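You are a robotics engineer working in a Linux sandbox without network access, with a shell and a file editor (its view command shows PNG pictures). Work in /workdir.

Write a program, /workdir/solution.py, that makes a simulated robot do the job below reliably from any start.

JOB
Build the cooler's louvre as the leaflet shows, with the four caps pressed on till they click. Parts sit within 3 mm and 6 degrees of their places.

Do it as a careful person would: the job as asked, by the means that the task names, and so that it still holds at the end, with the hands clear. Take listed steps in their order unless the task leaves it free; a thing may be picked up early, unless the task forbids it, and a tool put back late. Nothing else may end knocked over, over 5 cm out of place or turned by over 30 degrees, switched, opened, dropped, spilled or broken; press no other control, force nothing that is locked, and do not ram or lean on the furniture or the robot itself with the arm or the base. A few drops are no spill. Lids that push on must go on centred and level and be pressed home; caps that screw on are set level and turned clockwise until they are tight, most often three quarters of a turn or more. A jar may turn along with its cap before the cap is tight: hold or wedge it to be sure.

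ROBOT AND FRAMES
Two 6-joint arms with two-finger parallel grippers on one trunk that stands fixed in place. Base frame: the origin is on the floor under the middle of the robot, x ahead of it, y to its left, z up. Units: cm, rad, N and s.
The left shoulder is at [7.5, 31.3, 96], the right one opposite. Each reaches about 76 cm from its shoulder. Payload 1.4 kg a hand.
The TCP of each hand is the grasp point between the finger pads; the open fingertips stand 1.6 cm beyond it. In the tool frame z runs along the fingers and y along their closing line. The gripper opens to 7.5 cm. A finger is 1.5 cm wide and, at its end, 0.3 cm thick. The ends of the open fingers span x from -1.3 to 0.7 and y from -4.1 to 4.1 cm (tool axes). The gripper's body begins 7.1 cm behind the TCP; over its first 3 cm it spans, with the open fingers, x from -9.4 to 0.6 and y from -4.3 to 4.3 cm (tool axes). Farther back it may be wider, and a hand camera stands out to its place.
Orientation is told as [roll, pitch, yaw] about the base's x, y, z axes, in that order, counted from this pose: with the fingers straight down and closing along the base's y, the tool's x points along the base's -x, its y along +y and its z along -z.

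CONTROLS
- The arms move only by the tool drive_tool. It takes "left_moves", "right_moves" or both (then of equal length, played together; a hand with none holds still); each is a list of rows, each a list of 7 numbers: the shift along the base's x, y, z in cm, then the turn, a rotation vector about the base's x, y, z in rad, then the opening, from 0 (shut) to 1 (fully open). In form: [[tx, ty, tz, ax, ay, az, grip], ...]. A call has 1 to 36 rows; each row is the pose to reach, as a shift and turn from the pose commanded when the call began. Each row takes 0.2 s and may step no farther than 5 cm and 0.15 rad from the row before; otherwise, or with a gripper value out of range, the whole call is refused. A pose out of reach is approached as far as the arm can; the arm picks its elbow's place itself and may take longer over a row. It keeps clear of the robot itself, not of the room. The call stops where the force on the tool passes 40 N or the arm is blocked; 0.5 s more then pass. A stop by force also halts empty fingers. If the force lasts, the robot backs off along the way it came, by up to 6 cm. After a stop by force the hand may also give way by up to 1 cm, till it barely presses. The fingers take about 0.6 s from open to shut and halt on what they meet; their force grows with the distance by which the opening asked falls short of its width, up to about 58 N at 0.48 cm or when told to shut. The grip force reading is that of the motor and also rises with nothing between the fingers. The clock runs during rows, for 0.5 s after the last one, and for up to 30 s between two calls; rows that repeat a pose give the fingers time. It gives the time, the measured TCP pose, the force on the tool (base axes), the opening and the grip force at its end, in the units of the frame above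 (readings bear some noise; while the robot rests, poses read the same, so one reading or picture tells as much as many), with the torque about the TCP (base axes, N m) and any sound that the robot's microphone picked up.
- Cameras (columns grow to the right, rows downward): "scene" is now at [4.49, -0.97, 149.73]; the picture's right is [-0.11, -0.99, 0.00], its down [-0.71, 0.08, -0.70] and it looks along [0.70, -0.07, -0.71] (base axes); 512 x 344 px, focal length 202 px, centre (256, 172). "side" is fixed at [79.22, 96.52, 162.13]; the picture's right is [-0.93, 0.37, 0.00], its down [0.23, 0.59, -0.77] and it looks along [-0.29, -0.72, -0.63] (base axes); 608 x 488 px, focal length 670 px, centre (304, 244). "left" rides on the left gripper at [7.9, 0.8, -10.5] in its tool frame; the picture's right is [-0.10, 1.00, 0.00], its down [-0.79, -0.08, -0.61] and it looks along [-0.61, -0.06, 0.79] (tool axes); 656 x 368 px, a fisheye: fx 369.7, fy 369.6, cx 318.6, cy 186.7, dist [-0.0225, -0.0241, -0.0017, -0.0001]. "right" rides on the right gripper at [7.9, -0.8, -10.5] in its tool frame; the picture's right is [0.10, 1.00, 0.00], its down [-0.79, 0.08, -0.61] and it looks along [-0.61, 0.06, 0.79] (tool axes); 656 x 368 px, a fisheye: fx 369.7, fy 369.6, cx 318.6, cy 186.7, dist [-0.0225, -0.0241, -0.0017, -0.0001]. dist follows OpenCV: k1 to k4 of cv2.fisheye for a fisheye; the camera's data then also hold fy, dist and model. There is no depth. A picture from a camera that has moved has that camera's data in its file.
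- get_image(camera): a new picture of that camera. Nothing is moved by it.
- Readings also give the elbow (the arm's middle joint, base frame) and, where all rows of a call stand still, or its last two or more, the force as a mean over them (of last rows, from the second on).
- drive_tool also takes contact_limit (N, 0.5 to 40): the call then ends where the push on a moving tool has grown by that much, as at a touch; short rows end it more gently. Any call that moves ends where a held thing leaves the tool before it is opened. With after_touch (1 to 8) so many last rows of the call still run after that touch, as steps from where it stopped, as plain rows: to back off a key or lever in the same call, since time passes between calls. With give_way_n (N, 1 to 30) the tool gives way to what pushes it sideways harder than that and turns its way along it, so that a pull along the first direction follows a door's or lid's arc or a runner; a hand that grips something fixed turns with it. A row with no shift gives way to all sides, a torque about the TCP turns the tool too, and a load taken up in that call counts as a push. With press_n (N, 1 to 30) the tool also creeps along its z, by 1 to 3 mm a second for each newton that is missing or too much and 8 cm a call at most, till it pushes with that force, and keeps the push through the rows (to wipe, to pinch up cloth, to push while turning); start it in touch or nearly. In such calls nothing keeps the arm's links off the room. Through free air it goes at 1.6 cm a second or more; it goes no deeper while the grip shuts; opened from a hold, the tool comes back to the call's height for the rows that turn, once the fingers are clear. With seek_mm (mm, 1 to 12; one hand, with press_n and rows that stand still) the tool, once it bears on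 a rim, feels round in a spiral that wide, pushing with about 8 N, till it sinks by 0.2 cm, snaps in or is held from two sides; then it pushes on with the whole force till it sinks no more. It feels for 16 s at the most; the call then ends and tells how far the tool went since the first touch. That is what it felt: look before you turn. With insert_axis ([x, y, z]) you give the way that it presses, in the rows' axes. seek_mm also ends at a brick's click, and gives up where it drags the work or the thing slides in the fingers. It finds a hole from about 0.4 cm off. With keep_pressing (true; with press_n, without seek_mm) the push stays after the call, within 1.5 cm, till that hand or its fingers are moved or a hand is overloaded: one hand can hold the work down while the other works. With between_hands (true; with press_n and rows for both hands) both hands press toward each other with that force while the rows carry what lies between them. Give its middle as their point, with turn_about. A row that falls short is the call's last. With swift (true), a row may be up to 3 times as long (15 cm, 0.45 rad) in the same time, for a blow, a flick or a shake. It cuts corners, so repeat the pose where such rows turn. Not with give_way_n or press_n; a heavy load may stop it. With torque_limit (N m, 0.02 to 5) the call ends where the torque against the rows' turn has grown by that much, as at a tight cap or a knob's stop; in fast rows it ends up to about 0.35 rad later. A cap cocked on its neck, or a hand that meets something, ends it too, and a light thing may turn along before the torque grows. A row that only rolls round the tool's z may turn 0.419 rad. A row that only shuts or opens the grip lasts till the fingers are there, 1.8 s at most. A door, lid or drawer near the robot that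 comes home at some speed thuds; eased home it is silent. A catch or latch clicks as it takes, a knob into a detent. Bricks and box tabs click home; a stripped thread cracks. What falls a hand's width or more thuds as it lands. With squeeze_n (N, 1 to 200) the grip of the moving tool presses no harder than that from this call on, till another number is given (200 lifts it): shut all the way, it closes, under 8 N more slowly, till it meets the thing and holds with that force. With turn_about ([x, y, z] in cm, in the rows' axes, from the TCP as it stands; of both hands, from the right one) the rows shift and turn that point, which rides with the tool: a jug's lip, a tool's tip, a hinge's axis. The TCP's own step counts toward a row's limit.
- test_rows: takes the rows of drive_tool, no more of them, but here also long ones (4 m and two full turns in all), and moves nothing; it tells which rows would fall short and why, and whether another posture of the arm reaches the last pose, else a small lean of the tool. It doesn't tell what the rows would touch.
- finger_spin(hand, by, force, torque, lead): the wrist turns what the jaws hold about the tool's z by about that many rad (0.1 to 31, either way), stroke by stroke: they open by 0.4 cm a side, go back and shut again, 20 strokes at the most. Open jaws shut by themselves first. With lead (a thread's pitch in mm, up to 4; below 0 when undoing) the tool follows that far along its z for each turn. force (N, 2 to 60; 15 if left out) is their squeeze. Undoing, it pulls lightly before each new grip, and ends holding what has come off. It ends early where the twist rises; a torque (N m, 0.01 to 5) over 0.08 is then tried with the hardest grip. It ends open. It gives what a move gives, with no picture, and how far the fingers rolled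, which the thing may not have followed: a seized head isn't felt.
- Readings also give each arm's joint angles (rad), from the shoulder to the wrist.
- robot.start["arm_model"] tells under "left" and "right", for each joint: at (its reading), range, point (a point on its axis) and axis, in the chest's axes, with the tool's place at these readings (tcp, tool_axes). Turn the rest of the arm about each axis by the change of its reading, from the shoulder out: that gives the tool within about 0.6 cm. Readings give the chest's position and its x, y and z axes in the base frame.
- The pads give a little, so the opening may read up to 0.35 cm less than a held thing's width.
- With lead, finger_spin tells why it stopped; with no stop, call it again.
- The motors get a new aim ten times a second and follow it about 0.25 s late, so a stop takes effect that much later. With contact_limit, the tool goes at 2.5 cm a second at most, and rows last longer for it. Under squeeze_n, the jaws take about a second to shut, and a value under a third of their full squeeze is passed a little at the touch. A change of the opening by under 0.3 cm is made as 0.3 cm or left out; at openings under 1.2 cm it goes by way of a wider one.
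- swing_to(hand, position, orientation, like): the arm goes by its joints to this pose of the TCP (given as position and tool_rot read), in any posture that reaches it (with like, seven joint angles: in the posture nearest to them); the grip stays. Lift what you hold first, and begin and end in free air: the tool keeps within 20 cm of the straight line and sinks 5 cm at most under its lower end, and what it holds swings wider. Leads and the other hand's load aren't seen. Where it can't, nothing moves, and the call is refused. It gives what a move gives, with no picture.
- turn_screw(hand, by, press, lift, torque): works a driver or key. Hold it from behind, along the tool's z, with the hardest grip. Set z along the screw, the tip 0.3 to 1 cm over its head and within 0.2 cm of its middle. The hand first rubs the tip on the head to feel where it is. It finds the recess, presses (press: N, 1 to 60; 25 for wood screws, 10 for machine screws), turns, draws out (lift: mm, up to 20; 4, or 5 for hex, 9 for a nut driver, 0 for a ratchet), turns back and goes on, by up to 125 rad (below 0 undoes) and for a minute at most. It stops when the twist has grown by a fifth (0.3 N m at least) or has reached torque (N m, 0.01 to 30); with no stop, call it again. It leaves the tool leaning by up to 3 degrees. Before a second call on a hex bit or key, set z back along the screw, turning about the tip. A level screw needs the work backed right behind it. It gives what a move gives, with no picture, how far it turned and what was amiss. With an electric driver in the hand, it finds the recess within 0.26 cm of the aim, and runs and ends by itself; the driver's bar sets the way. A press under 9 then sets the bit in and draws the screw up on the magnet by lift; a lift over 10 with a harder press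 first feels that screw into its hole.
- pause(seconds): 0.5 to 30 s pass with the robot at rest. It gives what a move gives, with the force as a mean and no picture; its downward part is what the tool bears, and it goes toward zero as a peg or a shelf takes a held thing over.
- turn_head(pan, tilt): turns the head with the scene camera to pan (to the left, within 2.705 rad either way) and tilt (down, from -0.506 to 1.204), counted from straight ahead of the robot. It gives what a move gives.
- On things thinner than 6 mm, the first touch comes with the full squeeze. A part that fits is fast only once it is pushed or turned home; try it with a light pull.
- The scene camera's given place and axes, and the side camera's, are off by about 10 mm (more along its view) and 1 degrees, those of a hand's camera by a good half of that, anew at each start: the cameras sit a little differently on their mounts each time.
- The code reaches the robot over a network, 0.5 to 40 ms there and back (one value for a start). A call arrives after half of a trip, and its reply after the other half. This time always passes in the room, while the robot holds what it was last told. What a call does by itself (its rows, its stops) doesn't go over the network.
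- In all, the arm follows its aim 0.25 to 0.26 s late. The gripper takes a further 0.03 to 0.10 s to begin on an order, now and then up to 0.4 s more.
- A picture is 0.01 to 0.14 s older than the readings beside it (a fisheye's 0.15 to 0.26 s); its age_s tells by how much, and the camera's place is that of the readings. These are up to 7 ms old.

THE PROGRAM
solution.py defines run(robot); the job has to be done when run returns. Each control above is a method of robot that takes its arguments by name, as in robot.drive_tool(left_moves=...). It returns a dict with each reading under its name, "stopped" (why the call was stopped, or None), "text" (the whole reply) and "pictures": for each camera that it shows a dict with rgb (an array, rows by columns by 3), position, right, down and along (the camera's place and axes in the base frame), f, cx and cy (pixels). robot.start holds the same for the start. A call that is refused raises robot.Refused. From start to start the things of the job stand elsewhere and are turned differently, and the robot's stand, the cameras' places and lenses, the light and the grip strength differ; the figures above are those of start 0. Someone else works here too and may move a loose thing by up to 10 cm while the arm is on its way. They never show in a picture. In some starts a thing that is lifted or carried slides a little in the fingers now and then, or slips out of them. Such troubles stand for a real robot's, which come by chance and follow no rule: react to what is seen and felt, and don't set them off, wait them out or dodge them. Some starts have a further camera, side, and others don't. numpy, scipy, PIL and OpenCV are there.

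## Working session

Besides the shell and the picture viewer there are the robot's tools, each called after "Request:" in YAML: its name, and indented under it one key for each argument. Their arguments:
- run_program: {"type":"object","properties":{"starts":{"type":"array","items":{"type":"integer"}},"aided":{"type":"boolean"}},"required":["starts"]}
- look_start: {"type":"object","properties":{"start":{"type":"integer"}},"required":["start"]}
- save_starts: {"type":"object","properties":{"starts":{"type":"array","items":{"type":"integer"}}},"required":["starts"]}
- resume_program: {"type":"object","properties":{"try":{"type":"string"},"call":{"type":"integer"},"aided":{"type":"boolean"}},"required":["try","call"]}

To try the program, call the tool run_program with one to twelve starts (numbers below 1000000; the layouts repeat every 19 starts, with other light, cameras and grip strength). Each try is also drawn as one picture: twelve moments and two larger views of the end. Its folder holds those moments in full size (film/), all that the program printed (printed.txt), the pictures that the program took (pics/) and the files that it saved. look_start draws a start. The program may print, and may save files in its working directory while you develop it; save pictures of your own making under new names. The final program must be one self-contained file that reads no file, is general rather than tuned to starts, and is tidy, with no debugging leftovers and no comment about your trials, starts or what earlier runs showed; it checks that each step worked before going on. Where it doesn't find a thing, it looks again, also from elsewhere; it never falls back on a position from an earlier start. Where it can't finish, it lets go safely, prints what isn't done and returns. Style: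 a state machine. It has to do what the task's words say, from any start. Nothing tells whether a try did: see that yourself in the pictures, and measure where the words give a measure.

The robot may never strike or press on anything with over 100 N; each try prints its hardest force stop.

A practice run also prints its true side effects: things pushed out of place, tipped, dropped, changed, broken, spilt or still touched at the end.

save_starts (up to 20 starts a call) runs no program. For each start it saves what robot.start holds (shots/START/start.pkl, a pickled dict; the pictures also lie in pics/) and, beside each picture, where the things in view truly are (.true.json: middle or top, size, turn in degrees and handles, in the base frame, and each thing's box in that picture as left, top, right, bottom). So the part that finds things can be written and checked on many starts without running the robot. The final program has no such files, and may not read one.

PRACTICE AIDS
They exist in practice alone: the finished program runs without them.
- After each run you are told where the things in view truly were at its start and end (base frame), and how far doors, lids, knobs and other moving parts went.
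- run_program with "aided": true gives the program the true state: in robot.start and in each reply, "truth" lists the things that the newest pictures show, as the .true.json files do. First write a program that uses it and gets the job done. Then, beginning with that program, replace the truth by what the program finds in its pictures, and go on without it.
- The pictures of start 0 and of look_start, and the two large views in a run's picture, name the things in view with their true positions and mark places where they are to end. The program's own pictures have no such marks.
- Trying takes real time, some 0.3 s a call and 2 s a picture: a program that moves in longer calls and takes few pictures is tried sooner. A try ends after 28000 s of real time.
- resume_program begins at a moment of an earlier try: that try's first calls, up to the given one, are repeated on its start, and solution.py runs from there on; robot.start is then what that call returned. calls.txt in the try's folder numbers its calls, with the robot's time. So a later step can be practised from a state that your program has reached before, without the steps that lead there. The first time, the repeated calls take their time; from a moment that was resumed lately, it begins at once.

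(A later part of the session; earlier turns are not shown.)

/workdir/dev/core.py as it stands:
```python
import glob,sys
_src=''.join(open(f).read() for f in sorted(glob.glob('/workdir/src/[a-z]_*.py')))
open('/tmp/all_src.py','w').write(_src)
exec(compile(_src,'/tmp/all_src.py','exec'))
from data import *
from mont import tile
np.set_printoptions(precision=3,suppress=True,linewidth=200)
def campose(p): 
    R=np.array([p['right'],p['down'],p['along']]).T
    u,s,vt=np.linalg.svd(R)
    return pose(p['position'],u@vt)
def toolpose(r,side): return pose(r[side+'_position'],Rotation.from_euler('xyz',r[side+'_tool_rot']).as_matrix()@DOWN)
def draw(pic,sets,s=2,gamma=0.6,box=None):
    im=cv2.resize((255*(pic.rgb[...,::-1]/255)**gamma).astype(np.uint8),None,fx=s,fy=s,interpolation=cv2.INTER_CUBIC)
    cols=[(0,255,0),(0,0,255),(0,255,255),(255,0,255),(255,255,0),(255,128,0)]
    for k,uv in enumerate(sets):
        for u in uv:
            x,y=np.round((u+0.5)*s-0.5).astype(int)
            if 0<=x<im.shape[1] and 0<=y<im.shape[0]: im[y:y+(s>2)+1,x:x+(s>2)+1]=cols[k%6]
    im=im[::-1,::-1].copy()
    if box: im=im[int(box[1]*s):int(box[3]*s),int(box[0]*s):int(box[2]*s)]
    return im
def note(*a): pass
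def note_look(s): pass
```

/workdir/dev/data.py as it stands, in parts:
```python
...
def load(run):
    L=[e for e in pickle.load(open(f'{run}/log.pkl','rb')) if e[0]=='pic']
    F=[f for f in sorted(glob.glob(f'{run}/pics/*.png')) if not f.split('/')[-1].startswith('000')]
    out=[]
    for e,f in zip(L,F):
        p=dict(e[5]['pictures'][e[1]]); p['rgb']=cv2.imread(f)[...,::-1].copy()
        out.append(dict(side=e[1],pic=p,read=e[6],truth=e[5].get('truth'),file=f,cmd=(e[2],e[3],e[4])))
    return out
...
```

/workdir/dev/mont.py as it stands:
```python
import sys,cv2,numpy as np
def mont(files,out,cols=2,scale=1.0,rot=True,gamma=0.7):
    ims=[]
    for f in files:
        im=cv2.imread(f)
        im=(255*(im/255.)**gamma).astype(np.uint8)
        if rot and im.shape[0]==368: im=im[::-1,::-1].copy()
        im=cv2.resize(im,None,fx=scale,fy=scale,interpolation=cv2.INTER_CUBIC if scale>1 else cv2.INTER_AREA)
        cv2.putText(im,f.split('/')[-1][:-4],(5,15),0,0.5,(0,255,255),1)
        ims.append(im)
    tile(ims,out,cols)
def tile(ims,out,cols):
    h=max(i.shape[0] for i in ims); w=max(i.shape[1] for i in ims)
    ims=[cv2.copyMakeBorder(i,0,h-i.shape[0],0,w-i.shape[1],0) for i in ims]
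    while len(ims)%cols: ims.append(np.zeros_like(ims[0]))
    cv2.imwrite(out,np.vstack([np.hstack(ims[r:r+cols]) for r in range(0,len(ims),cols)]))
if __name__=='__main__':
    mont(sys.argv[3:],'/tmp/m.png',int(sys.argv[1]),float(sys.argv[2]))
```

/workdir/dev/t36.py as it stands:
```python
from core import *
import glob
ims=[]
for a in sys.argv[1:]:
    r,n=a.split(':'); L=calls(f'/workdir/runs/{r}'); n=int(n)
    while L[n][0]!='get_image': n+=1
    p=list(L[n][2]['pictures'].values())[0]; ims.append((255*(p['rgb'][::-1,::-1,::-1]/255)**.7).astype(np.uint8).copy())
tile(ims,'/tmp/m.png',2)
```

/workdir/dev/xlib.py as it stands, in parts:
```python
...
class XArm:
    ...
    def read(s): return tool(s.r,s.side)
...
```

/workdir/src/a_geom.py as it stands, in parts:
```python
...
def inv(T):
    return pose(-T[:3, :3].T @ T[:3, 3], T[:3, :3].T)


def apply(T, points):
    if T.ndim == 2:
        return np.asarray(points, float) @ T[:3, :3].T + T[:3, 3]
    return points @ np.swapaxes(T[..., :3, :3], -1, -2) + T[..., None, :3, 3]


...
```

Request:
run_program:
  starts: [89,140]

```text
start 89: the program ran to its end; ended at 594 s after 298 calls; force stops 0; side effects: none; picture: runs/026_start89/film.png
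truly, at the start (base frame, cm): vane middle [55.3, 45.1, 76.3], turned -85.0 degrees; vane middle [55.6, 42.3, 76.3], turned -85.0 degrees; vane middle [55.9, 39.5, 76.3], turned -85.0 degrees; vane middle [56.1, 36.7, 76.3], turned -85.0 degrees; vane middle [56.4, 33.9, 76.3], turned -85.0 degrees; vane middle [56.7, 31.1, 76.3], turned -85.0 degrees; vane middle [57.0, 28.3, 76.3], turned -85.0 degrees; vane middle [57.2, 25.5, 76.3], turned -85.0 degrees; link bar middle [43.3, -38.6, 76.1], turned -78.0 degrees; keeper strip middle [52.2, -27.0, 75.7], turned -93.0 degrees; keeper strip middle [57.6, -27.2, 75.7], turned -93.0 degrees; press cap middle [38.6, -0.1, 74.8], turned -5.0 degrees; press cap middle [38.9, -8.3, 74.8], turned 101.0 degrees; press cap middle [60.9, -42.6, 74.8], turned -101.0 degrees; strip rest middle [54.9, -27.1, 74.6], turned -93.0 degrees; vane stand middle [56.3, 35.3, 74.7], turned -85.0 degrees
truly, at the end (base frame, cm): vane middle [55.4, 45.0, 76.3], turned -84.0 degrees; vane middle [55.7, 41.9, 76.3], turned -84.0 degrees; vane middle [56.2, 39.4, 76.3], turned -84.0 degrees; vane middle [56.2, 36.6, 76.3], turned -84.0 degrees; vane middle [56.4, 33.8, 76.3], turned -84.0 degrees; vane middle [56.7, 31.0, 76.3], turned -84.0 degrees; vane middle [57.1, 28.2, 76.3], turned -84.0 degrees; vane middle [57.3, 25.4, 76.3], turned -84.0 degrees; link bar middle [43.6, -36.4, 76.1], turned -72.0 degrees; keeper strip middle [52.2, -27.0, 75.7], turned -93.0 degrees; keeper strip middle [57.3, -27.3, 75.7], turned -92.0 degrees; vane stand middle [56.3, 35.1, 74.7], turned -84.0 degrees; louvre frame middle [55.2, 4.8, 77.6], turned -88.0 degrees; louvre leaflet middle [89.1, 3.7, 87.2], turned -78.0 degrees
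l  the link bar slipped out of the fingers 27 [ 43.57 -38.09]
vvccvvvvkv  the vane is not where it was put 294 [54.95 42.64]

start 140: the program ran to its end; ended at 615 s after 320 calls; force stops 0; side effects: none; picture: runs/026_start140/film.png
truly, at the start (base frame, cm): vane middle [56.8, 39.5, 77.3], turned -98.0 degrees; vane middle [56.4, 36.7, 77.3], turned -98.0 degrees; vane middle [56.0, 34.0, 77.3], turned -98.0 degrees; vane middle [55.6, 31.2, 77.3], turned -98.0 degrees; vane middle [55.2, 28.4, 77.3], turned -98.0 degrees; vane middle [54.8, 25.6, 77.3], turned -98.0 degrees; vane middle [54.4, 22.9, 77.3], turned -98.0 degrees; vane middle [54.0, 20.1, 77.3], turned -98.0 degrees; link bar middle [41.2, -32.6, 77.1], turned -97.0 degrees; keeper strip middle [49.8, -36.6, 76.7], turned -71.0 degrees; keeper strip middle [54.9, -34.8, 76.7], turned -71.0 degrees; press cap middle [68.9, -35.5, 75.8], turned -121.0 degrees; press cap middle [61.3, -51.8, 75.8], turned 52.0 degrees; press cap middle [78.4, -43.4, 75.8], turned -166.0 degrees; strip rest middle [52.3, -35.7, 75.6], turned -71.0 degrees; vane stand middle [55.4, 29.8, 75.7], turned -98.0 degrees
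truly, at the end (base frame, cm): vane middle [56.7, 39.4, 77.3], turned -98.0 degrees; vane middle [56.3, 36.7, 77.3], turned -98.0 degrees; vane middle [55.5, 34.0, 77.3], turned -98.0 degrees; vane middle [55.4, 31.2, 77.3], turned -98.0 degrees; vane middle [55.2, 28.4, 77.3], turned -98.0 degrees; vane middle [54.8, 25.6, 77.3], turned -98.0 degrees; vane middle [54.3, 22.8, 77.3], turned -98.0 degrees; vane middle [54.0, 20.0, 77.3], turned -98.0 degrees; link bar middle [41.7, -32.4, 77.1], turned -96.0 degrees; keeper strip middle [49.8, -36.6, 76.7], turned -71.0 degrees; keeper strip middle [54.9, -34.8, 76.7], turned -71.0 degrees; press cap middle [68.9, -35.5, 75.8], turned -121.0 degrees; press cap middle [61.3, -51.8, 75.8], turned 52.0 degrees; press cap middle [78.4, -43.4, 75.8], turned -166.0 degrees; vane stand middle [55.3, 29.8, 75.7], turned -98.0 degrees; louvre frame middle [57.5, -2.8, 78.6], turned -92.0 degrees
lvlvvvvvvvv
```

```bash
cd /workdir/dev; cat > t43.py <<'E'
import sys,re,glob
for d in sorted(sum((glob.glob(f'/workdir/runs/{a}*') for a in sys.argv[1:]),[])):
    try: N=open(d+'/notes.txt').read().split('\n')
    except Exception: continue
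    out=[];on=False
    for l in N:
        w=l.replace('[',' ').replace(']',' ').split()
        if len(w)<2: continue
        if w[1]=='MOVE':
            on='lean 35' in l or 'lean -35' in l
            if on: out.append('| '+w[w.index('lean')+1]+'/'+w[w.index('tilt')+1][:-3])
        if on and w[1]=='down': out.append(f'd{float(w[4]):.2f} F{float(w[10]):.0f}')
        if on and w[1]=='shut': out.append(f'w{w[2]} z{float(w[6]):.2f}')
    print(d[-8:],*out)
E
python3 t43.py 022 023 024 025; sed -n '316,329p' ../runs/025_start140/notes.txt | cut -c1-150;  python3 t36.py 025_start140:435 025_start140:511
```

```text
start100
start101 | 35/-0 d-0.22 F3 w1.62 z-0.29
start102 | 35/-0 d-0.16 F5 w1.62 z0.01
_start95 | 35/-0 d-0.09 F3 w1.62 z0.06 | -35/16 d-0.04 F2 w1.62 z0.01 | -35/-0 d-0.20 F0 w1.62 z-0.15
_start96 | -35/24 d-0.07 F2 w1.64 z-0.05 | -35/-0 d-0.16 F2 w1.61 z-0.01
_start97 | -35/8 d-0.16 F4 w1.62 z0.06 | -35/-0 d-0.12 F1 w1.62 z-0.06
_start99 | -35/16 d-0.13 F3 w1.62 z-0.06
start105 | -35/-24 d-0.12 F0 w1.63 z0.04 | -35/8 d-0.23 F1 w1.60 z-0.21
start106 | 35/-8 d-0.25 F2 w1.61 z-0.11
start108 | -35/24 d-0.05 F2 w1.62 z0.08
start112 | -35/24 d-0.05 F2 w1.62 z0.02
start113 | -35/-0 d-0.15 F2 w1.63 z0.03
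start119 | 35/8 d-0.21 F1 w1.62 z-0.25 | 35/8 d-0.15 F2 w1.62 z-0.18
start121 | 35/-0 d-0.23 F4 w1.62 z-0.11
_start98 | -35/-0 d-0.22 F5 w1.62 z-0.01 | -35/-0 d-0.23 F1 w1.62 z-0.41
start103 | -35/16 d-0.04 F1 w1.59 z-0.23 | -35/-0 d-0.08 F0 w1.61 z-0.23
start104 | -35/24 d-0.03 F4 w1.61 z-0.10
start114 | -35/-0 d-0.15 F4 w1.62 z-0.43 | -35/16 d-0.07 F4 w1.62 z-0.15 | -35/-0 d-0.15 F4 w1.62 z-0.06
start115 | -35/24 d-0.04 F0 w1.61 z0.07 | -35/-0 d-0.10 F1 w1.61 z-0.20
start124 | -35/-24 d-0.13 F0 w1.62 z0.05 | -35/8 d-0.12 F1 w1.62 z-0.03 | -35/-0 d-0.30 F0 w1.62 z-0.16
start131 | -35/-24 d-0.16 F0 w1.63 z-0.08 | -35/24 d-0.02 F1 w1.62 z-0.10 | -35/-0 d-0.12 F1 w1.62 z-0.04
start138 | 35/8 d-0.19 F2 w1.62 z-0.12 | 35/16 d-0.07 F1 w1.62 z0.11
start107 | -35/8 d-0.12 F8 w1.62 z-0.01
start109 | -35/8 d-0.13 F3 w1.62 z-0.06
start110 | -35/16 d-0.09 F3 w1.62 z-0.14
start111
start116 | -35/8 d-0.11 F4 w1.62 z0.08 | -35/-0 d-0.07 F3 w1.62 z-0.21
start117 | -35/-0 d-0.13 F5 w1.61 z-0.05 | -35/-0 d-0.14 F1 w1.61 z-0.20
start140 | 35/-0 d-0.21 F4 w1.61 z-0.28 | 35/-0 | 35/-0 | 35/-0 d-0.15 F3 w1.61 z-0.16
_start89
[427] IN [-0.06 -0.01  0.21 -0.02 -0.    0.  ] [-0.6  0.5 -0.1]
[427] STATE release
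[431]   look r:F0.81/681 L0.81/1077 t0.85/333 l:F0.81/700 L0.74/1120 t0.83/270 c0.29 x [ 0.03  0.1   0.02 -0.03 -0.06  0.   -0.03  0.02 -0.11]
[431] LEFT link bar [-0.03  0.02 -0.11  0.    0.    0.  ]
[431] STATE choose
[431] MOVE keeper strip right 4.72 lean 35 tilt -0.00 [ 45.82 -36.28] [62.49 -3.55] True
[431] STATE take
[433]   look r:F0.00/0 L0.00/0 t0.90/386 c1.00 x [-0.01  0.17 -0.11 -0.02 -0.13 -0.01]
[433] take right keeper strip [ 0.82  0.26 -2.7  -0.01  0.   -0.  ]
[434] home 1 [0.02 0.04 0.08]
[435]   look r:F0.00/0 L0.00/0 t0.96/509 c1.00 x [ 0.06  0.03 -0.06  0.1   0.01 -0.01]
[435] take right keeper strip [ 0.04 -0.18 -0.15  0.01 -0.01 -0.  ]
[436] down [ 0.25  0.04 -0.21  0.   -0.01 -0.01] [-3.2 -2.3  4.2]
[437] shut 1.61 26.50 [-0.19  0.1  -0.28  0.01  0.01 -0.  ]
```

View /tmp/m.png

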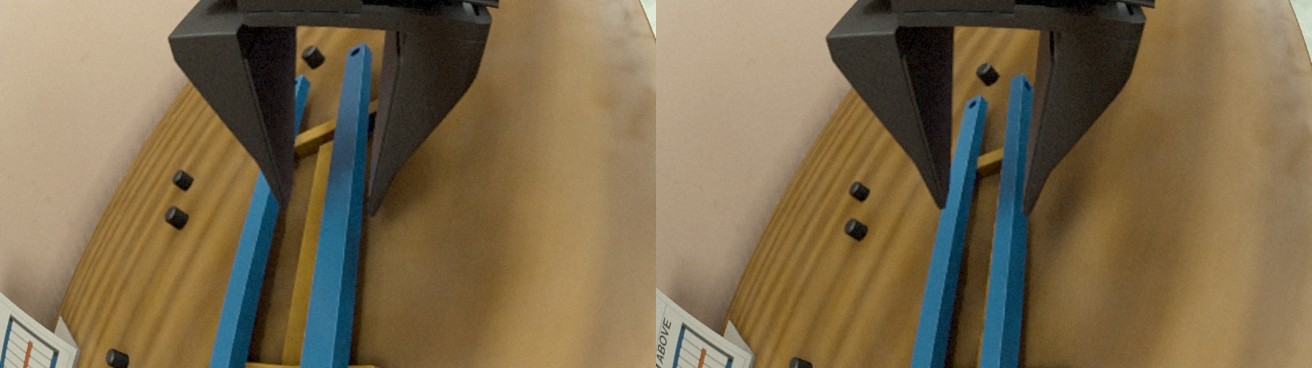

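```bash
cd /workdir/dev; cat > t44.py <<'E'
from core import *
import glob
for d in sorted(sum((glob.glob(f'/workdir/runs/{a}*') for a in sys.argv[1:]),[])):
    S=pickle.load(open(d+'/snaps.pkl','rb')); out=[]; seq=[]
    for n in sorted(S):
        g=[(t[3],S[n]['hands'][t[2]=='right']['width']) for t in S[n]['things'] if t[0]=='keeper strip' and t[2]]
        if g and g[0][1]>1.45: seq.append(g[0][0])
        elif seq:
            f=lambda G: f"{1.6-apply(G,np.array([np.clip(inv(G)[0,3]+1.6*inv(G)[0,2],-13,13),0,.5]))[2]:.2f}/{np.degrees(np.arctan2(abs(G[1,2]),abs(G[1,1]))):.0f}"
            out.append(f(seq[0])+'>'+f(seq[-1])); seq=[]
    if out: print(d[-4:],*out)
E
python3 t44.py 022 023 024 025; cat ../src/b_shape.py
```

```text
t101 0.47/35>0.15/36
t102 0.61/35>0.53/35
rt95 0.62/35>0.61/34 0.32/35>0.35/33 0.42/35>0.51/34
rt96 0.15/35>0.16/34 0.52/35>0.63/34
rt97 0.50/35>0.58/35 0.49/36>0.53/35
rt99 0.25/35>0.31/33
t105 0.15/35>0.16/32 0.44/36>0.18/38
t106 0.38/35>0.37/34
t108 0.21/35>0.35/33
t112 0.23/35>0.34/33
t113 0.57/35>0.60/35
t119 0.24/35>0.09/35 0.38/35>0.37/36
t121 0.49/35>0.42/36
rt98 0.58/35>0.67/35 0.40/36>0.23/36
t103 0.28/35>0.07/33 0.45/36>0.32/38
t104 0.15/35>0.11/35
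t114 0.37/36>0.06/37 0.28/36>0.20/35 0.50/35>0.59/35
t115 0.23/35>0.25/34 0.44/35>0.27/37
t124 0.20/35>0.08/37 0.39/35>0.41/36 0.49/35>0.60/35
t131 0.15/36>0.05/40 0.09/35>0.12/34 0.55/35>0.54/35
t138 0.35/35>0.32/34 0.49/35>0.46/34
t107 0.44/35>0.47/34
t109 0.43/35>0.45/33
t110 0.25/35>0.34/33
t116 0.48/35>0.56/34 0.46/35>0.31/37
t117 0.44/35>0.52/34 0.43/35>0.32/36
t140 0.52/35>0.35/37
# ---------------------------------------------------------------- solid models

def box(low, high):
    return grid(*zip(low, high))


def prism(outline, axis, low, high):
    return np.array([np.insert(np.array(p, float), axis, c) for p in outline for c in (low, high)])


class Shape:
    """A union of convex blocks (corner lists) and rods (end, end, radius), with its edges."""

    def __init__(self, blocks, rods=(), rings=(), pitch=0.2):
        self.rods = [(np.array(a, float), np.array(b, float), r) for a, b, r in rods]
        self.pitch = pitch
        angles = np.arange(10) * np.pi / 5
        round_blocks = [np.vstack([self.circle(end, b - a, r, angles)[0] for end in (a, b)])
                        for a, b, r in self.rods]
        self.blocks = [np.unique(np.array(b, float), axis=0) for b in blocks] + round_blocks
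        planes = [np.unique(ConvexHull(b).equations.round(5), axis=0) for b in self.blocks]
        self.planes = np.vstack(planes).astype(np.float32)
        self.firsts = np.cumsum([0] + [len(p) for p in planes[:-1]])
        self.corners = np.vstack(self.blocks)
        solid = self.blocks[:len(blocks)] or self.blocks
        self.core = np.vstack([0.6 * b + 0.4 * b.mean(0) for b in solid])
        points, tangents = [np.zeros((0, 3))], [np.zeros((0, 3))]
        for corners, faces in zip(self.blocks[:len(blocks)], planes):
            on = np.abs(corners @ faces[:, :3].T + faces[:, 3]) < 1e-3
            for i, j in zip(*np.nonzero(np.triu(on.astype(int) @ on.T >= 2, 1))):
                line, way = self._line(corners[i], corners[j])
                n1, n2 = faces[on[i] & on[j], :3][:2]
                if n1 @ n2 < 0.95:
                    keep = self._is_crease(line, way[0], n1, n2)
                    points.append(line[keep])
                    tangents.append(way[keep])
        for centre, axis, r in list(rings) + [(e, b - a, r) for a, b, r in self.rods for e in (a, b)]:
            count = max(10, int(2 * np.pi * r / pitch))
            line, way = self.circle(centre, axis, r, np.arange(count) * 2 * np.pi / count)
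            points.append(line)
            tangents.append(way)
        self.points, self.tangents = np.vstack(points), np.vstack(tangents)

    @staticmethod
    def circle(centre, axis, radius, angles):
        axis = unit(np.array(axis, float))
        u = unit(np.cross(axis, np.eye(3)[np.argmin(np.abs(axis))]))
        out = np.outer(np.cos(angles), u) + np.outer(np.sin(angles), np.cross(axis, u))
        return centre + radius * out, np.cross(axis, out)

    def _line(self, a, b):
        count = max(1, int(np.linalg.norm(b - a) / self.pitch))
        part = (np.arange(count) + 0.5) / count
        return a + np.outer(part, b - a), np.tile(unit(b - a), (count, 1))

    def _is_crease(self, line, way, n1, n2):
        """False where a neighbouring block buries the edge or continues its face."""
        out = np.linalg.solve(np.array([n1, n2, way]), [[1, 1, -1], [1, -1, 1], [0, 0, 0]]).T
        filled = sum((self.depth(line + 0.02 * o) < 0).astype(int) for o in out)
        return filled % 2 == 0

    def depth(self, points):
        """About the distance of points from the solid, negative inside."""
        return np.maximum.reduceat(points @ self.planes[:, :3].T + self.planes[:, 3], self.firsts, 1).min(1)

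    def edges(self, eye):
        """Points and directions along all creases and the rods' outlines as seen from eye."""
        points, tangents = [self.points], [self.tangents]
        for a, b, r in self.rods:
            side = r * unit(np.cross(b - a, eye - a))
            for s in (side, -side):
                line, way = self._line(a + s, b + s)
                points.append(line)
                tangents.append(way)
        return np.vstack(points), np.vstack(tangents)

    def hides(self, eye, points, margin=-0.015):
        """Whether the solid, grown by margin, lies between eye and each point."""
        normals = self.planes[:, :3]
        room = (margin - self.planes[:, 3] - normals @ eye).astype(np.float32)
        rate = (points - eye).astype(np.float32) @ normals.T
        rate[np.abs(rate) < 1e-7] = 1e-7
        t = room / rate
        enter = np.maximum.reduceat(np.where(rate < 0, t, 0), self.firsts, 1)
        leave = np.minimum.reduceat(np.where(rate > 0, t, 1), self.firsts, 1)
        return (np.maximum(enter, 0) < np.minimum(leave, 1)).any(1)


class Wire:
    """Straight edges alone: (end, end, number of points)."""

    def __init__(self, lines):
        self.points = np.vstack([np.linspace(a, b, n) for a, b, n in lines])
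        self.tangents = np.vstack([np.tile(unit(np.subtract(b, a)), (n, 1)) for a, b, n in lines])

    def edges(self, eye):
        return self.points, self.tangents

    def hides(self, eye, points, margin):
        return np.zeros(len(points), bool)
```

```bash
cd /workdir; ls; ls src dev keep; wc -l src/*; cat build.py
```

```text
build.py
dev
keep
pics
runs
shots
solution.py
src
start0
summ.py
dev:
brief.py
core.py
crop.py
data.py
dry.py
dry2.py
e1.py
explib.py
finger.pkl
fingerfit.py
geo.py
keep.sh
kin0.py
maps.py
mont.py
off.py
par.sh
rec.py
replay.py
slips.py
sounds.py
stats.py
sub.py
t1.py
t10.py
t11.py
t12.py
t13.py
t14.py
t15.py
t16.py
t17.py
t18.py
t19.py
t2.py
t20.py
t21.py
t22.py
t23.py
t24.py
t25.py
t26.py
t27.py
t28.py
t29.py
t3.py
t30.py
t31.py
t32.py
t33.py
t34.py
t35.py
t36.py
t37.py
t38.py
t39.py
t4.py
t40.py
t41.py
t42.py
t43.py
t44.py
t5.py
t6.py
t7.py
t8.py
t9.py
tt.py
x1.py
x2.py
x3.py
x4.py
x5.py
x6.py
x7.py
x8.py
x9.py
xlib.py
zoom.py

keep:
L0.pkl
L1.pkl
L10.pkl
L11.pkl
L12.pkl
L13.pkl
L17.pkl
L17b.pkl
L18.pkl
L2.pkl
L3.pkl
L4.pkl
L5.pkl
L6.pkl
L7.pkl
L9.pkl
sol_024.py
src_024

src:
a_geom.py
b_shape.py
c_view.py
d_fit.py
e_kin.py
f_parts.py
g_hand.py
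h_world.py
i_find.py
j_plan.py
j_sweep.py
k_skills.py
l_job.py
    92 src/a_geom.py
   102 src/b_shape.py
   105 src/c_view.py
   150 src/d_fit.py
    64 src/e_kin.py
   105 src/f_parts.py
   260 src/g_hand.py
   206 src/h_world.py
   209 src/i_find.py
   329 src/j_plan.py
    69 src/j_sweep.py
   288 src/k_skills.py
   284 src/l_job.py
  2263 total
import sys,glob
src=''.join(open(f).read() for f in sorted(glob.glob('/workdir/src/[a-z]_*.py')))
if len(sys.argv)==1: src=''.join(l for l in src.splitlines(True) if not l.rstrip().endswith('#D'))
for f in sys.argv[1:]: src+='\n'+(open(f).read() if f.endswith('.py') else f)
open('/workdir/solution.py','w').write(src.rstrip()+'\n')
compile(src,'solution.py','exec'); print(len(src.split('\n')),'lines')
```

```bash
cd /workdir; cat src/a_geom.py src/b_shape.py src/c_view.py src/d_fit.py
```

```text
import copy
import re

import cv2
import numpy as np
from scipy import ndimage
from scipy.spatial import ConvexHull, cKDTree
from scipy.spatial.distance import cdist
from scipy.spatial.transform import Rotation

# ---------------------------------------------------------------- rigid poses

EX, EY, EZ = np.eye(3)
DOWN = np.diag([-1.0, 1.0, -1.0])      # the tool's axes at roll = pitch = yaw = 0
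DEG = np.pi / 180


def unit(v):
    return v / np.maximum(np.linalg.norm(v, axis=-1, keepdims=True), 1e-12)


def turn(vector):
    return cv2.Rodrigues(np.array(vector, float))[0]


def turn_of(rot):
    return Rotation.from_matrix(rot).as_rotvec()


def pose(position=(0, 0, 0), rot=None):
    T = np.eye(4)
    T[:3, 3] = position
    if rot is not None:
        T[:3, :3] = rot
    return T


def level(position, yaw=0.0):
    return pose(position, turn(EZ * yaw))


def inv(T):
    return pose(-T[:3, :3].T @ T[:3, 3], T[:3, :3].T)


def apply(T, points):
    if T.ndim == 2:
        return np.asarray(points, float) @ T[:3, :3].T + T[:3, 3]
    return points @ np.swapaxes(T[..., :3, :3], -1, -2) + T[..., None, :3, 3]


def nudge(step):
    """The pose for six numbers: a shift and a rotation vector."""
    return pose(step[:3], turn(step[3:]))


def step_of(T):
    return np.r_[T[:3, 3], turn_of(T[:3, :3])]


def shifted(T, shift):
    T = T.copy()
    T[..., :3, 3] += shift
    return T


def change(start, end):
    """The shift and turn from one pose to another, in the base's axes."""
    return np.r_[end[:3, 3] - start[:3, 3], turn_of(end[:3, :3] @ start[:3, :3].T)]


def changed(T, step):
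    return pose(T[:3, 3] + step[:3], turn(step[3:]) @ T[:3, :3])


def yaw_of(T):
    return np.arctan2(T[1, 0], T[0, 0])


def wrap(angle, period=2 * np.pi):
    return (angle + period / 2) % period - period / 2


def grid(*axes):
    return np.stack(np.meshgrid(*axes, indexing="ij"), -1).reshape(-1, len(axes))


def span(half, step):
    n = int(round(half / step))
    return np.arange(-n, n + 1) * step


# ---------------------------------------------------------------- solid models

def box(low, high):
    return grid(*zip(low, high))


def prism(outline, axis, low, high):
    return np.array([np.insert(np.array(p, float), axis, c) for p in outline for c in (low, high)])


class Shape:
    """A union of convex blocks (corner lists) and rods (end, end, radius), with its edges."""

    def __init__(self, blocks, rods=(), rings=(), pitch=0.2):
        self.rods = [(np.array(a, float), np.array(b, float), r) for a, b, r in rods]
        self.pitch = pitch
        angles = np.arange(10) * np.pi / 5
        round_blocks = [np.vstack([self.circle(end, b - a, r, angles)[0] for end in (a, b)])
                        for a, b, r in self.rods]
        self.blocks = [np.unique(np.array(b, float), axis=0) for b in blocks] + round_blocks
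        planes = [np.unique(ConvexHull(b).equations.round(5), axis=0) for b in self.blocks]
        self.planes = np.vstack(planes).astype(np.float32)
        self.firsts = np.cumsum([0] + [len(p) for p in planes[:-1]])
        self.corners = np.vstack(self.blocks)
        solid = self.blocks[:len(blocks)] or self.blocks
        self.core = np.vstack([0.6 * b + 0.4 * b.mean(0) for b in solid])
        points, tangents = [np.zeros((0, 3))], [np.zeros((0, 3))]
        for corners, faces in zip(self.blocks[:len(blocks)], planes):
            on = np.abs(corners @ faces[:, :3].T + faces[:, 3]) < 1e-3
            for i, j in zip(*np.nonzero(np.triu(on.astype(int) @ on.T >= 2, 1))):
                line, way = self._line(corners[i], corners[j])
                n1, n2 = faces[on[i] & on[j], :3][:2]
                if n1 @ n2 < 0.95:
                    keep = self._is_crease(line, way[0], n1, n2)
                    points.append(line[keep])
                    tangents.append(way[keep])
        for centre, axis, r in list(rings) + [(e, b - a, r) for a, b, r in self.rods for e in (a, b)]:
            count = max(10, int(2 * np.pi * r / pitch))
            line, way = self.circle(centre, axis, r, np.arange(count) * 2 * np.pi / count)
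            points.append(line)
            tangents.append(way)
        self.points, self.tangents = np.vstack(points), np.vstack(tangents)

    @staticmethod
    def circle(centre, axis, radius, angles):
        axis = unit(np.array(axis, float))
        u = unit(np.cross(axis, np.eye(3)[np.argmin(np.abs(axis))]))
        out = np.outer(np.cos(angles), u) + np.outer(np.sin(angles), np.cross(axis, u))
        return centre + radius * out, np.cross(axis, out)

    def _line(self, a, b):
        count = max(1, int(np.linalg.norm(b - a) / self.pitch))
        part = (np.arange(count) + 0.5) / count
        return a + np.outer(part, b - a), np.tile(unit(b - a), (count, 1))

    def _is_crease(self, line, way, n1, n2):
        """False where a neighbouring block buries the edge or continues its face."""
        out = np.linalg.solve(np.array([n1, n2, way]), [[1, 1, -1], [1, -1, 1], [0, 0, 0]]).T
        filled = sum((self.depth(line + 0.02 * o) < 0).astype(int) for o in out)
        return filled % 2 == 0

    def depth(self, points):
        """About the distance of points from the solid, negative inside."""
        return np.maximum.reduceat(points @ self.planes[:, :3].T + self.planes[:, 3], self.firsts, 1).min(1)

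    def edges(self, eye):
        """Points and directions along all creases and the rods' outlines as seen from eye."""
        points, tangents = [self.points], [self.tangents]
        for a, b, r in self.rods:
            side = r * unit(np.cross(b - a, eye - a))
            for s in (side, -side):
                line, way = self._line(a + s, b + s)
                points.append(line)
                tangents.append(way)
        return np.vstack(points), np.vstack(tangents)

    def hides(self, eye, points, margin=-0.015):
        """Whether the solid, grown by margin, lies between eye and each point."""
        normals = self.planes[:, :3]
        room = (margin - self.planes[:, 3] - normals @ eye).astype(np.float32)
        rate = (points - eye).astype(np.float32) @ normals.T
        rate[np.abs(rate) < 1e-7] = 1e-7
        t = room / rate
        enter = np.maximum.reduceat(np.where(rate < 0, t, 0), self.firsts, 1)
        leave = np.minimum.reduceat(np.where(rate > 0, t, 1), self.firsts, 1)
        return (np.maximum(enter, 0) < np.minimum(leave, 1)).any(1)


class Wire:
    """Straight edges alone: (end, end, number of points)."""

    def __init__(self, lines):
        self.points = np.vstack([np.linspace(a, b, n) for a, b, n in lines])
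        self.tangents = np.vstack([np.tile(unit(np.subtract(b, a)), (n, 1)) for a, b, n in lines])

    def edges(self, eye):
        return self.points, self.tangents

    def hides(self, eye, points, margin):
        return np.zeros(len(points), bool)


# ---------------------------------------------------------------- pictures

GAMMA = 1.6                             # a blurred edge is steepest at its true place in brightness to this power


def ramp(value, zero, one):
    return np.clip((value - zero) / (one - zero), 0, 1)


class Picture:
    """One fisheye picture of a hand camera; points are in the camera's axes."""

    def __init__(self, data):
        self.rgb = np.asarray(data["rgb"])
        self.focal = np.float32([data["f"], data["fy"]])
        self.centre = np.float32([data["cx"], data["cy"]])
        self.dist = [float(k) for k in data["dist"]]
        self.size = np.array(self.rgb.shape[1::-1])
        self.tone = np.log(cv2.GaussianBlur(np.float32(self.rgb), (0, 0), 0.7) + 25)
        self.light = cv2.GaussianBlur(np.float32(self.rgb) ** GAMMA, (0, 0), 0.7)
        self._responses, self._likeness = {}, {}

    def _bend(self, angle):
        k, t = self.dist, angle * angle
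        return 1 + t * (k[0] + t * (k[1] + t * (k[2] + t * k[3])))

    def project(self, points):
        radius = np.sqrt(points[..., 0] ** 2 + points[..., 1] ** 2 + 1e-12)
        angle = np.arctan2(radius, points[..., 2])
        scale = angle * self._bend(np.minimum(angle, 1.3)) / radius
        return points[..., :2] * scale[..., None] * self.focal + self.centre

    def rays(self, pixels):
        flat = (np.asarray(pixels, float) - self.centre) / self.focal
        bent = np.maximum(np.linalg.norm(flat, axis=-1), 1e-9)
        angle = bent
        for _ in range(6):
            angle = bent / self._bend(angle)
        return np.concatenate([flat * (np.sin(angle) / bent)[..., None], np.cos(angle)[..., None]], -1)

    def inside(self, pixels, border=3):
        within = (pixels > border) & (pixels < np.float32(self.size - 1 - border))
        return within[..., 0] & within[..., 1]

    @staticmethod
    def sample(image, pixels):
        shape = pixels.shape[:-1]
        flat = pixels.reshape(len(pixels), -1, 2).astype(np.float32)
        values = cv2.remap(image, flat[..., 0], flat[..., 1], cv2.INTER_LINEAR, borderMode=cv2.BORDER_REPLICATE)
        return values.reshape(shape + image.shape[2:])

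    def response(self, blur=0):
        """For eight directions, how much each pixel looks like an edge across that direction."""
        if blur not in self._responses:
            if blur:
                layers = [cv2.GaussianBlur(cv2.dilate(np.float32(m), np.ones((3, 3))), (0, 0), blur) for m in self.response()]
            else:
                gx, gy = (cv2.Sobel(self.tone, cv2.CV_32F, *order, scale=0.125) for order in ((1, 0), (0, 1)))
                xx, xy, yy = ((a * b).mean(2) for a, b in ((gx, gx), (gx, gy), (gy, gy)))
                floor = 0.012 ** 2 + 3 * np.median(xx + yy)
                across = (np.cos(a) ** 2 * xx + np.sin(2 * a) * xy + np.sin(a) ** 2 * yy
                          for a in np.arange(8) * np.pi / 8)
                layers = [np.maximum(3 * part - 2 * (xx + yy), 0) / (xx + yy + floor) for part in across]
            self._responses[blur] = np.array(layers, np.float16)
        return self._responses[blur]

    def likeness(self, colour):
        """From 0 to 1, how well each pixel has that colour, judged against the table's wood."""
        if not self._likeness:
            red, green, blue = np.moveaxis(self.tone, -1, 0)
            warm = red - blue
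            near = np.s_[:self.size[1] * 2 // 3]
            wood = warm[near] > min(0.25, np.percentile(warm[near], 70))
            wood_warm, wood_red, wood_green = (np.median(m[near][wood]) for m in (warm, red, green))
            plain = ramp(warm, 0.7 * wood_warm, 0.35 * wood_warm) * ramp(warm, -0.45, -0.3)
            blueness = ramp(warm, -0.2, -0.45)
            self._likeness = {
                "blue": blueness,
                "orange": ramp(warm - wood_warm, 0.15, 0.45) * ramp(red - wood_red, -0.25, 0.05),
                "white": plain * ramp(green - wood_green, 0.0, 0.35),
                "cream": ramp(warm, 1.1 * wood_warm, 0.6 * wood_warm) * ramp(green - wood_green, 0.0, 0.3),
                "grey": plain * ramp(green - wood_green, 0.65, 0.4),
                "black": plain * ramp(red - wood_red, -0.25, -0.55) * (1 - cv2.dilate(blueness, np.ones((5, 5)))),
                "wood": ramp(warm, 0.4 * wood_warm, 0.7 * wood_warm)}
        return self._likeness[colour].astype(np.float32)

    def find_edges(self, pixels, normals, reach):
        """Along each normal, the offset in pixels of the likeliest edge, and a weight from 0 to 1."""
        steps = span(reach + 1.0, 0.5)
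        lines = pixels[:, None] + steps[:, None] * normals[:, None]
        along = (normals[:, ::-1] * [1, -1])[:, None]
        profile = sum(self.sample(self.light, lines + k * along) for k in (-1.2, 0, 1.2)) / 3
        mean = profile.mean(1, keepdims=True) + 1
        profile = profile / (GAMMA * mean * (1 + 25 / mean ** (1 / GAMMA)))
        slope = np.sqrt(((profile[:, 2:] - profile[:, :-2]) ** 2).mean(2))
        before, middle, after = slope[:, :-2], slope[:, 1:-1], slope[:, 2:]
        steps = steps[2:-2]
        strength = middle ** 2 / (middle ** 2 + 0.025 ** 2) * ((middle >= before) & (middle >= after))
        best = np.argmax(strength * np.sqrt(middle) * np.exp(-1.5 * (steps / reach) ** 2), 1)
        pick = np.arange(len(best)), best
        curve = np.minimum(before[pick] - 2 * middle[pick] + after[pick], -1e-9)
        fine = np.clip(0.25 * (before[pick] - after[pick]) / curve, -0.25, 0.25)
        return steps[best] + fine, strength[pick]


# ---------------------------------------------------------------- fitting models to pictures

def direction(normals):
    """Which of eight directions in the picture each normal has."""
    return np.round(np.arctan2(normals[:, 1], normals[:, 0]) * 8 / np.pi).astype(int) % 8


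class Sight:
    """A shape at a pose in a picture's camera axes; one that is not used only hides the others."""

    def __init__(self, picture, shape, T, used=True, margin=-0.015, colour=None, weight=1.0):
        self.picture, self.shape, self.T = picture, shape, T
        self.used, self.margin, self.colour, self.weight = used, margin, colour, weight

    def hides(self, points, margin=None):
        back = inv(self.T)
        return self.shape.hides(back[:3, 3], apply(back, points), self.margin if margin is None else margin)

    def in_view(self, points, sights):
        """Which of the points (shape's axes) lie in the picture, with no other shape before them."""
        seen = apply(self.T, points)
        free = (seen[:, 2] > 1) & self.picture.inside(self.picture.project(seen))
        for other in sights:
            if other.picture is self.picture and other is not self and free.any():
                free[free] = ~other.hides(seen[free])
        return free

    def outline(self, sights, most=700):
        """The visible edge points (shape's axes) and their normals in the picture."""
        picture, most = self.picture, int(most * self.weight)
        points, tangents = self.shape.edges(inv(self.T)[:3, 3])
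        seen = apply(self.T, points)
        pixels = picture.project(seen)
        way = picture.project(apply(self.T, points + 0.05 * tangents)) - pixels
        size = 0.05 * picture.focal[0] / np.linalg.norm(seen, axis=1)
        index = np.nonzero((seen[:, 2] > 1) & picture.inside(pixels) & (np.linalg.norm(way, axis=1) > 0.15 * size))[0]
        index = index[::max(1, len(index) // (4 * most))]
        if len(index):
            index = index[~self.hides(seen[index], -0.015)]
        index = index[self.in_view(points[index], sights)]
        normals = unit(way[index, ::-1] * [1, -1])
        if len(index) > 1:
            i, j = cKDTree(pixels[index]).query_pairs(3.0, output_type="ndarray").T
            apart = np.abs(((pixels[index[i]] - pixels[index[j]]) * normals[i]).sum(1))
            twin = (np.abs((normals[i] * normals[j]).sum(1)) > 0.85) & (apart > 0.8) & (apart < 2.0)
            single = ~np.isin(np.arange(len(index)), np.r_[i[twin], j[twin]])
            if single.mean() > 0.3:
                index, normals = index[single], normals[single]
        keep = np.unique(np.linspace(0, len(index) - 1, min(most, len(index))).astype(int))
        return points[index[keep]], normals[keep]

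    def pixels(self, points):
        return self.picture.project(apply(self.T, points))

    def ends_score(self, sights, axis, shifts):
        """How well a long shape's ends lie on the picture, for each shift along its axis."""
        points, normals = self.outline(sights)
        along = points @ axis
        way = unit(self.pixels(points + 0.05 * axis) - self.pixels(points))
        ends = (np.abs((way * normals).sum(1)) > 0.4) & (np.abs(along) > 0.7 * (self.shape.corners @ axis).max())
        if not ends.any():
            return np.zeros(len(shifts))
        moved, outward = points[ends] + shifts[:, None, None] * axis, 0.25 * np.sign(along[ends, None]) * axis
        u, v = np.moveaxis(np.clip(self.pixels(moved) + 0.5, 0, self.picture.size - 1).astype(int), -1, 0)
        inner, outer = (self.picture.sample(self.picture.likeness(self.colour), self.pixels(moved - s * outward)) for s in SIDES)
        return (self.picture.response(0.8)[direction(normals[ends]), v, u] + 0.7 * (inner - outer)).sum(1)


def search(scene, start, offsets, blur, most=120):
    """How well scene(start + offset) lies on its pictures, for each offset; shifts are taken as linear."""
    sights = scene(start)
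    moved = [scene(start + 1e-3 * e) if offsets[:, k].any() else sights for k, e in enumerate(np.eye(len(start)))]
    batches = np.array_split(offsets.astype(np.float32), len(offsets) // 1000 + 1)

    def mean_on(n, points, layers, which, unseen):
        """For each offset, the mean of a layer for each point at the pixel where that point shows."""
        picture, seen, means = sights[n].picture, apply(sights[n].T, points), []
        rates = np.array([(apply(m[n].T, points) - seen) / 1e-3 for m in moved], np.float32)
        for batch in batches:
            pixels = picture.project(seen.astype(np.float32) + np.tensordot(batch, rates, 1))
            u, v = np.moveaxis(np.clip(pixels + 0.5, 0, np.float32(picture.size - 1)).astype(np.int32), -1, 0)
            means.append(np.where(picture.inside(pixels, 1), layers[which, v, u], np.float32(unseen)).mean(1, np.float32))
        return np.concatenate(means)

    total, count = np.zeros(len(offsets)), 0
    for n, sight in enumerate(sights):
        points, normals = sight.outline(sights, most) if sight.used else ((), ())
        if len(points) < 4:
            continue
        score = mean_on(n, points, sight.picture.response(blur), direction(normals), 0.2)
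        core = sight.shape.core[sight.in_view(sight.shape.core, sights)][:most] if sight.colour else ()
        if len(core):
            score += 0.4 * mean_on(n, core, sight.picture.likeness(sight.colour)[None], 0, 0.5)
        total += len(points) * score
        count += len(points)
    return total / max(count, 1)


def home_in(scene, start, sigma, tries=4000):
    """The numbers, within a few sigma of start, at which the scene lies best on its pictures."""
    random = np.random.default_rng(0)
    x = start
    for scale, blur, count in ((1.2, 3.0, tries), (0.4, 1.5, tries // 3), (0.15, 0.8, tries // 5)):
        offsets = random.standard_normal((count, len(x))) * sigma * scale
        offsets[0] = 0
        strain = (((x + offsets - start) / np.maximum(sigma, 1e-6)) ** 2).sum(1)
        x = x + offsets[np.argmax(search(scene, x, offsets, blur) - 0.002 * strain)]
    return x


class Fit:
    """Adjusts the numbers x of scene(x) till its shapes lie on the edges of their pictures.

    Beforehand x is zero, give or take sigma. Afterwards `match` tells for each sight the share
    of its edge points that lie on an edge, and `count` how many there are."""

    def __init__(self, scene, sigma, start=None, reaches=(4, 3, 2, 2, 1.5)):
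        sigma = np.asarray(sigma, float)
        x = np.zeros(len(sigma)) if start is None else np.array(start, float)
        outlines = None
        for stage, reach in enumerate(reaches):
            sights = scene(x)
            if stage % 2 == 0:
                outlines = {n: s.outline(sights) for n, s in enumerate(sights) if s.used}
            moved = [scene(x + 1e-4 * e) for e in np.eye(len(x))]
            self.match, self.count = np.zeros(len(sights)), np.zeros(len(sights), int)
            rows, misses, weights = [np.zeros((0, len(x)))], [[]], [[]]
            for n, (points, normals) in outlines.items():
                if len(points) < 4:
                    continue
                pixels = sights[n].pixels(points)
                miss, weight = sights[n].picture.find_edges(pixels, normals, max(reach, 2.0))
                rates = [((m[n].pixels(points) - pixels) * normals).sum(1) / 1e-4 for m in moved]
                self.match[n], self.count[n] = np.mean(weight * (np.abs(miss) < 1.0)), len(points)
                rows.append(np.array(rates).T)
                misses.append(miss)
                alike = np.abs(normals @ normals.T) > 0.92
                weights.append(weight * sights[n].weight ** 2 / (1 + alike.sum(1) / 20))
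            rows, misses, weights = np.vstack(rows), np.hstack(misses), np.hstack(weights)
            step = np.zeros(len(x))
            for _ in range(5):
                trust = weights / (1 + ((misses - rows @ step) / (0.35 * reach)) ** 2) ** 2 / 0.4 ** 2
                self.information = rows.T @ (trust[:, None] * rows) + np.diag(sigma ** -2.0)
                step = np.linalg.solve(self.information, rows.T @ (trust * misses) - x / sigma ** 2)
            x = x + step
        self.x, self.sights = x, scene(x)
        self.covariance = np.linalg.inv(self.information)
        self.quality = self.match @ self.count / max(self.count.sum(), 1)
```

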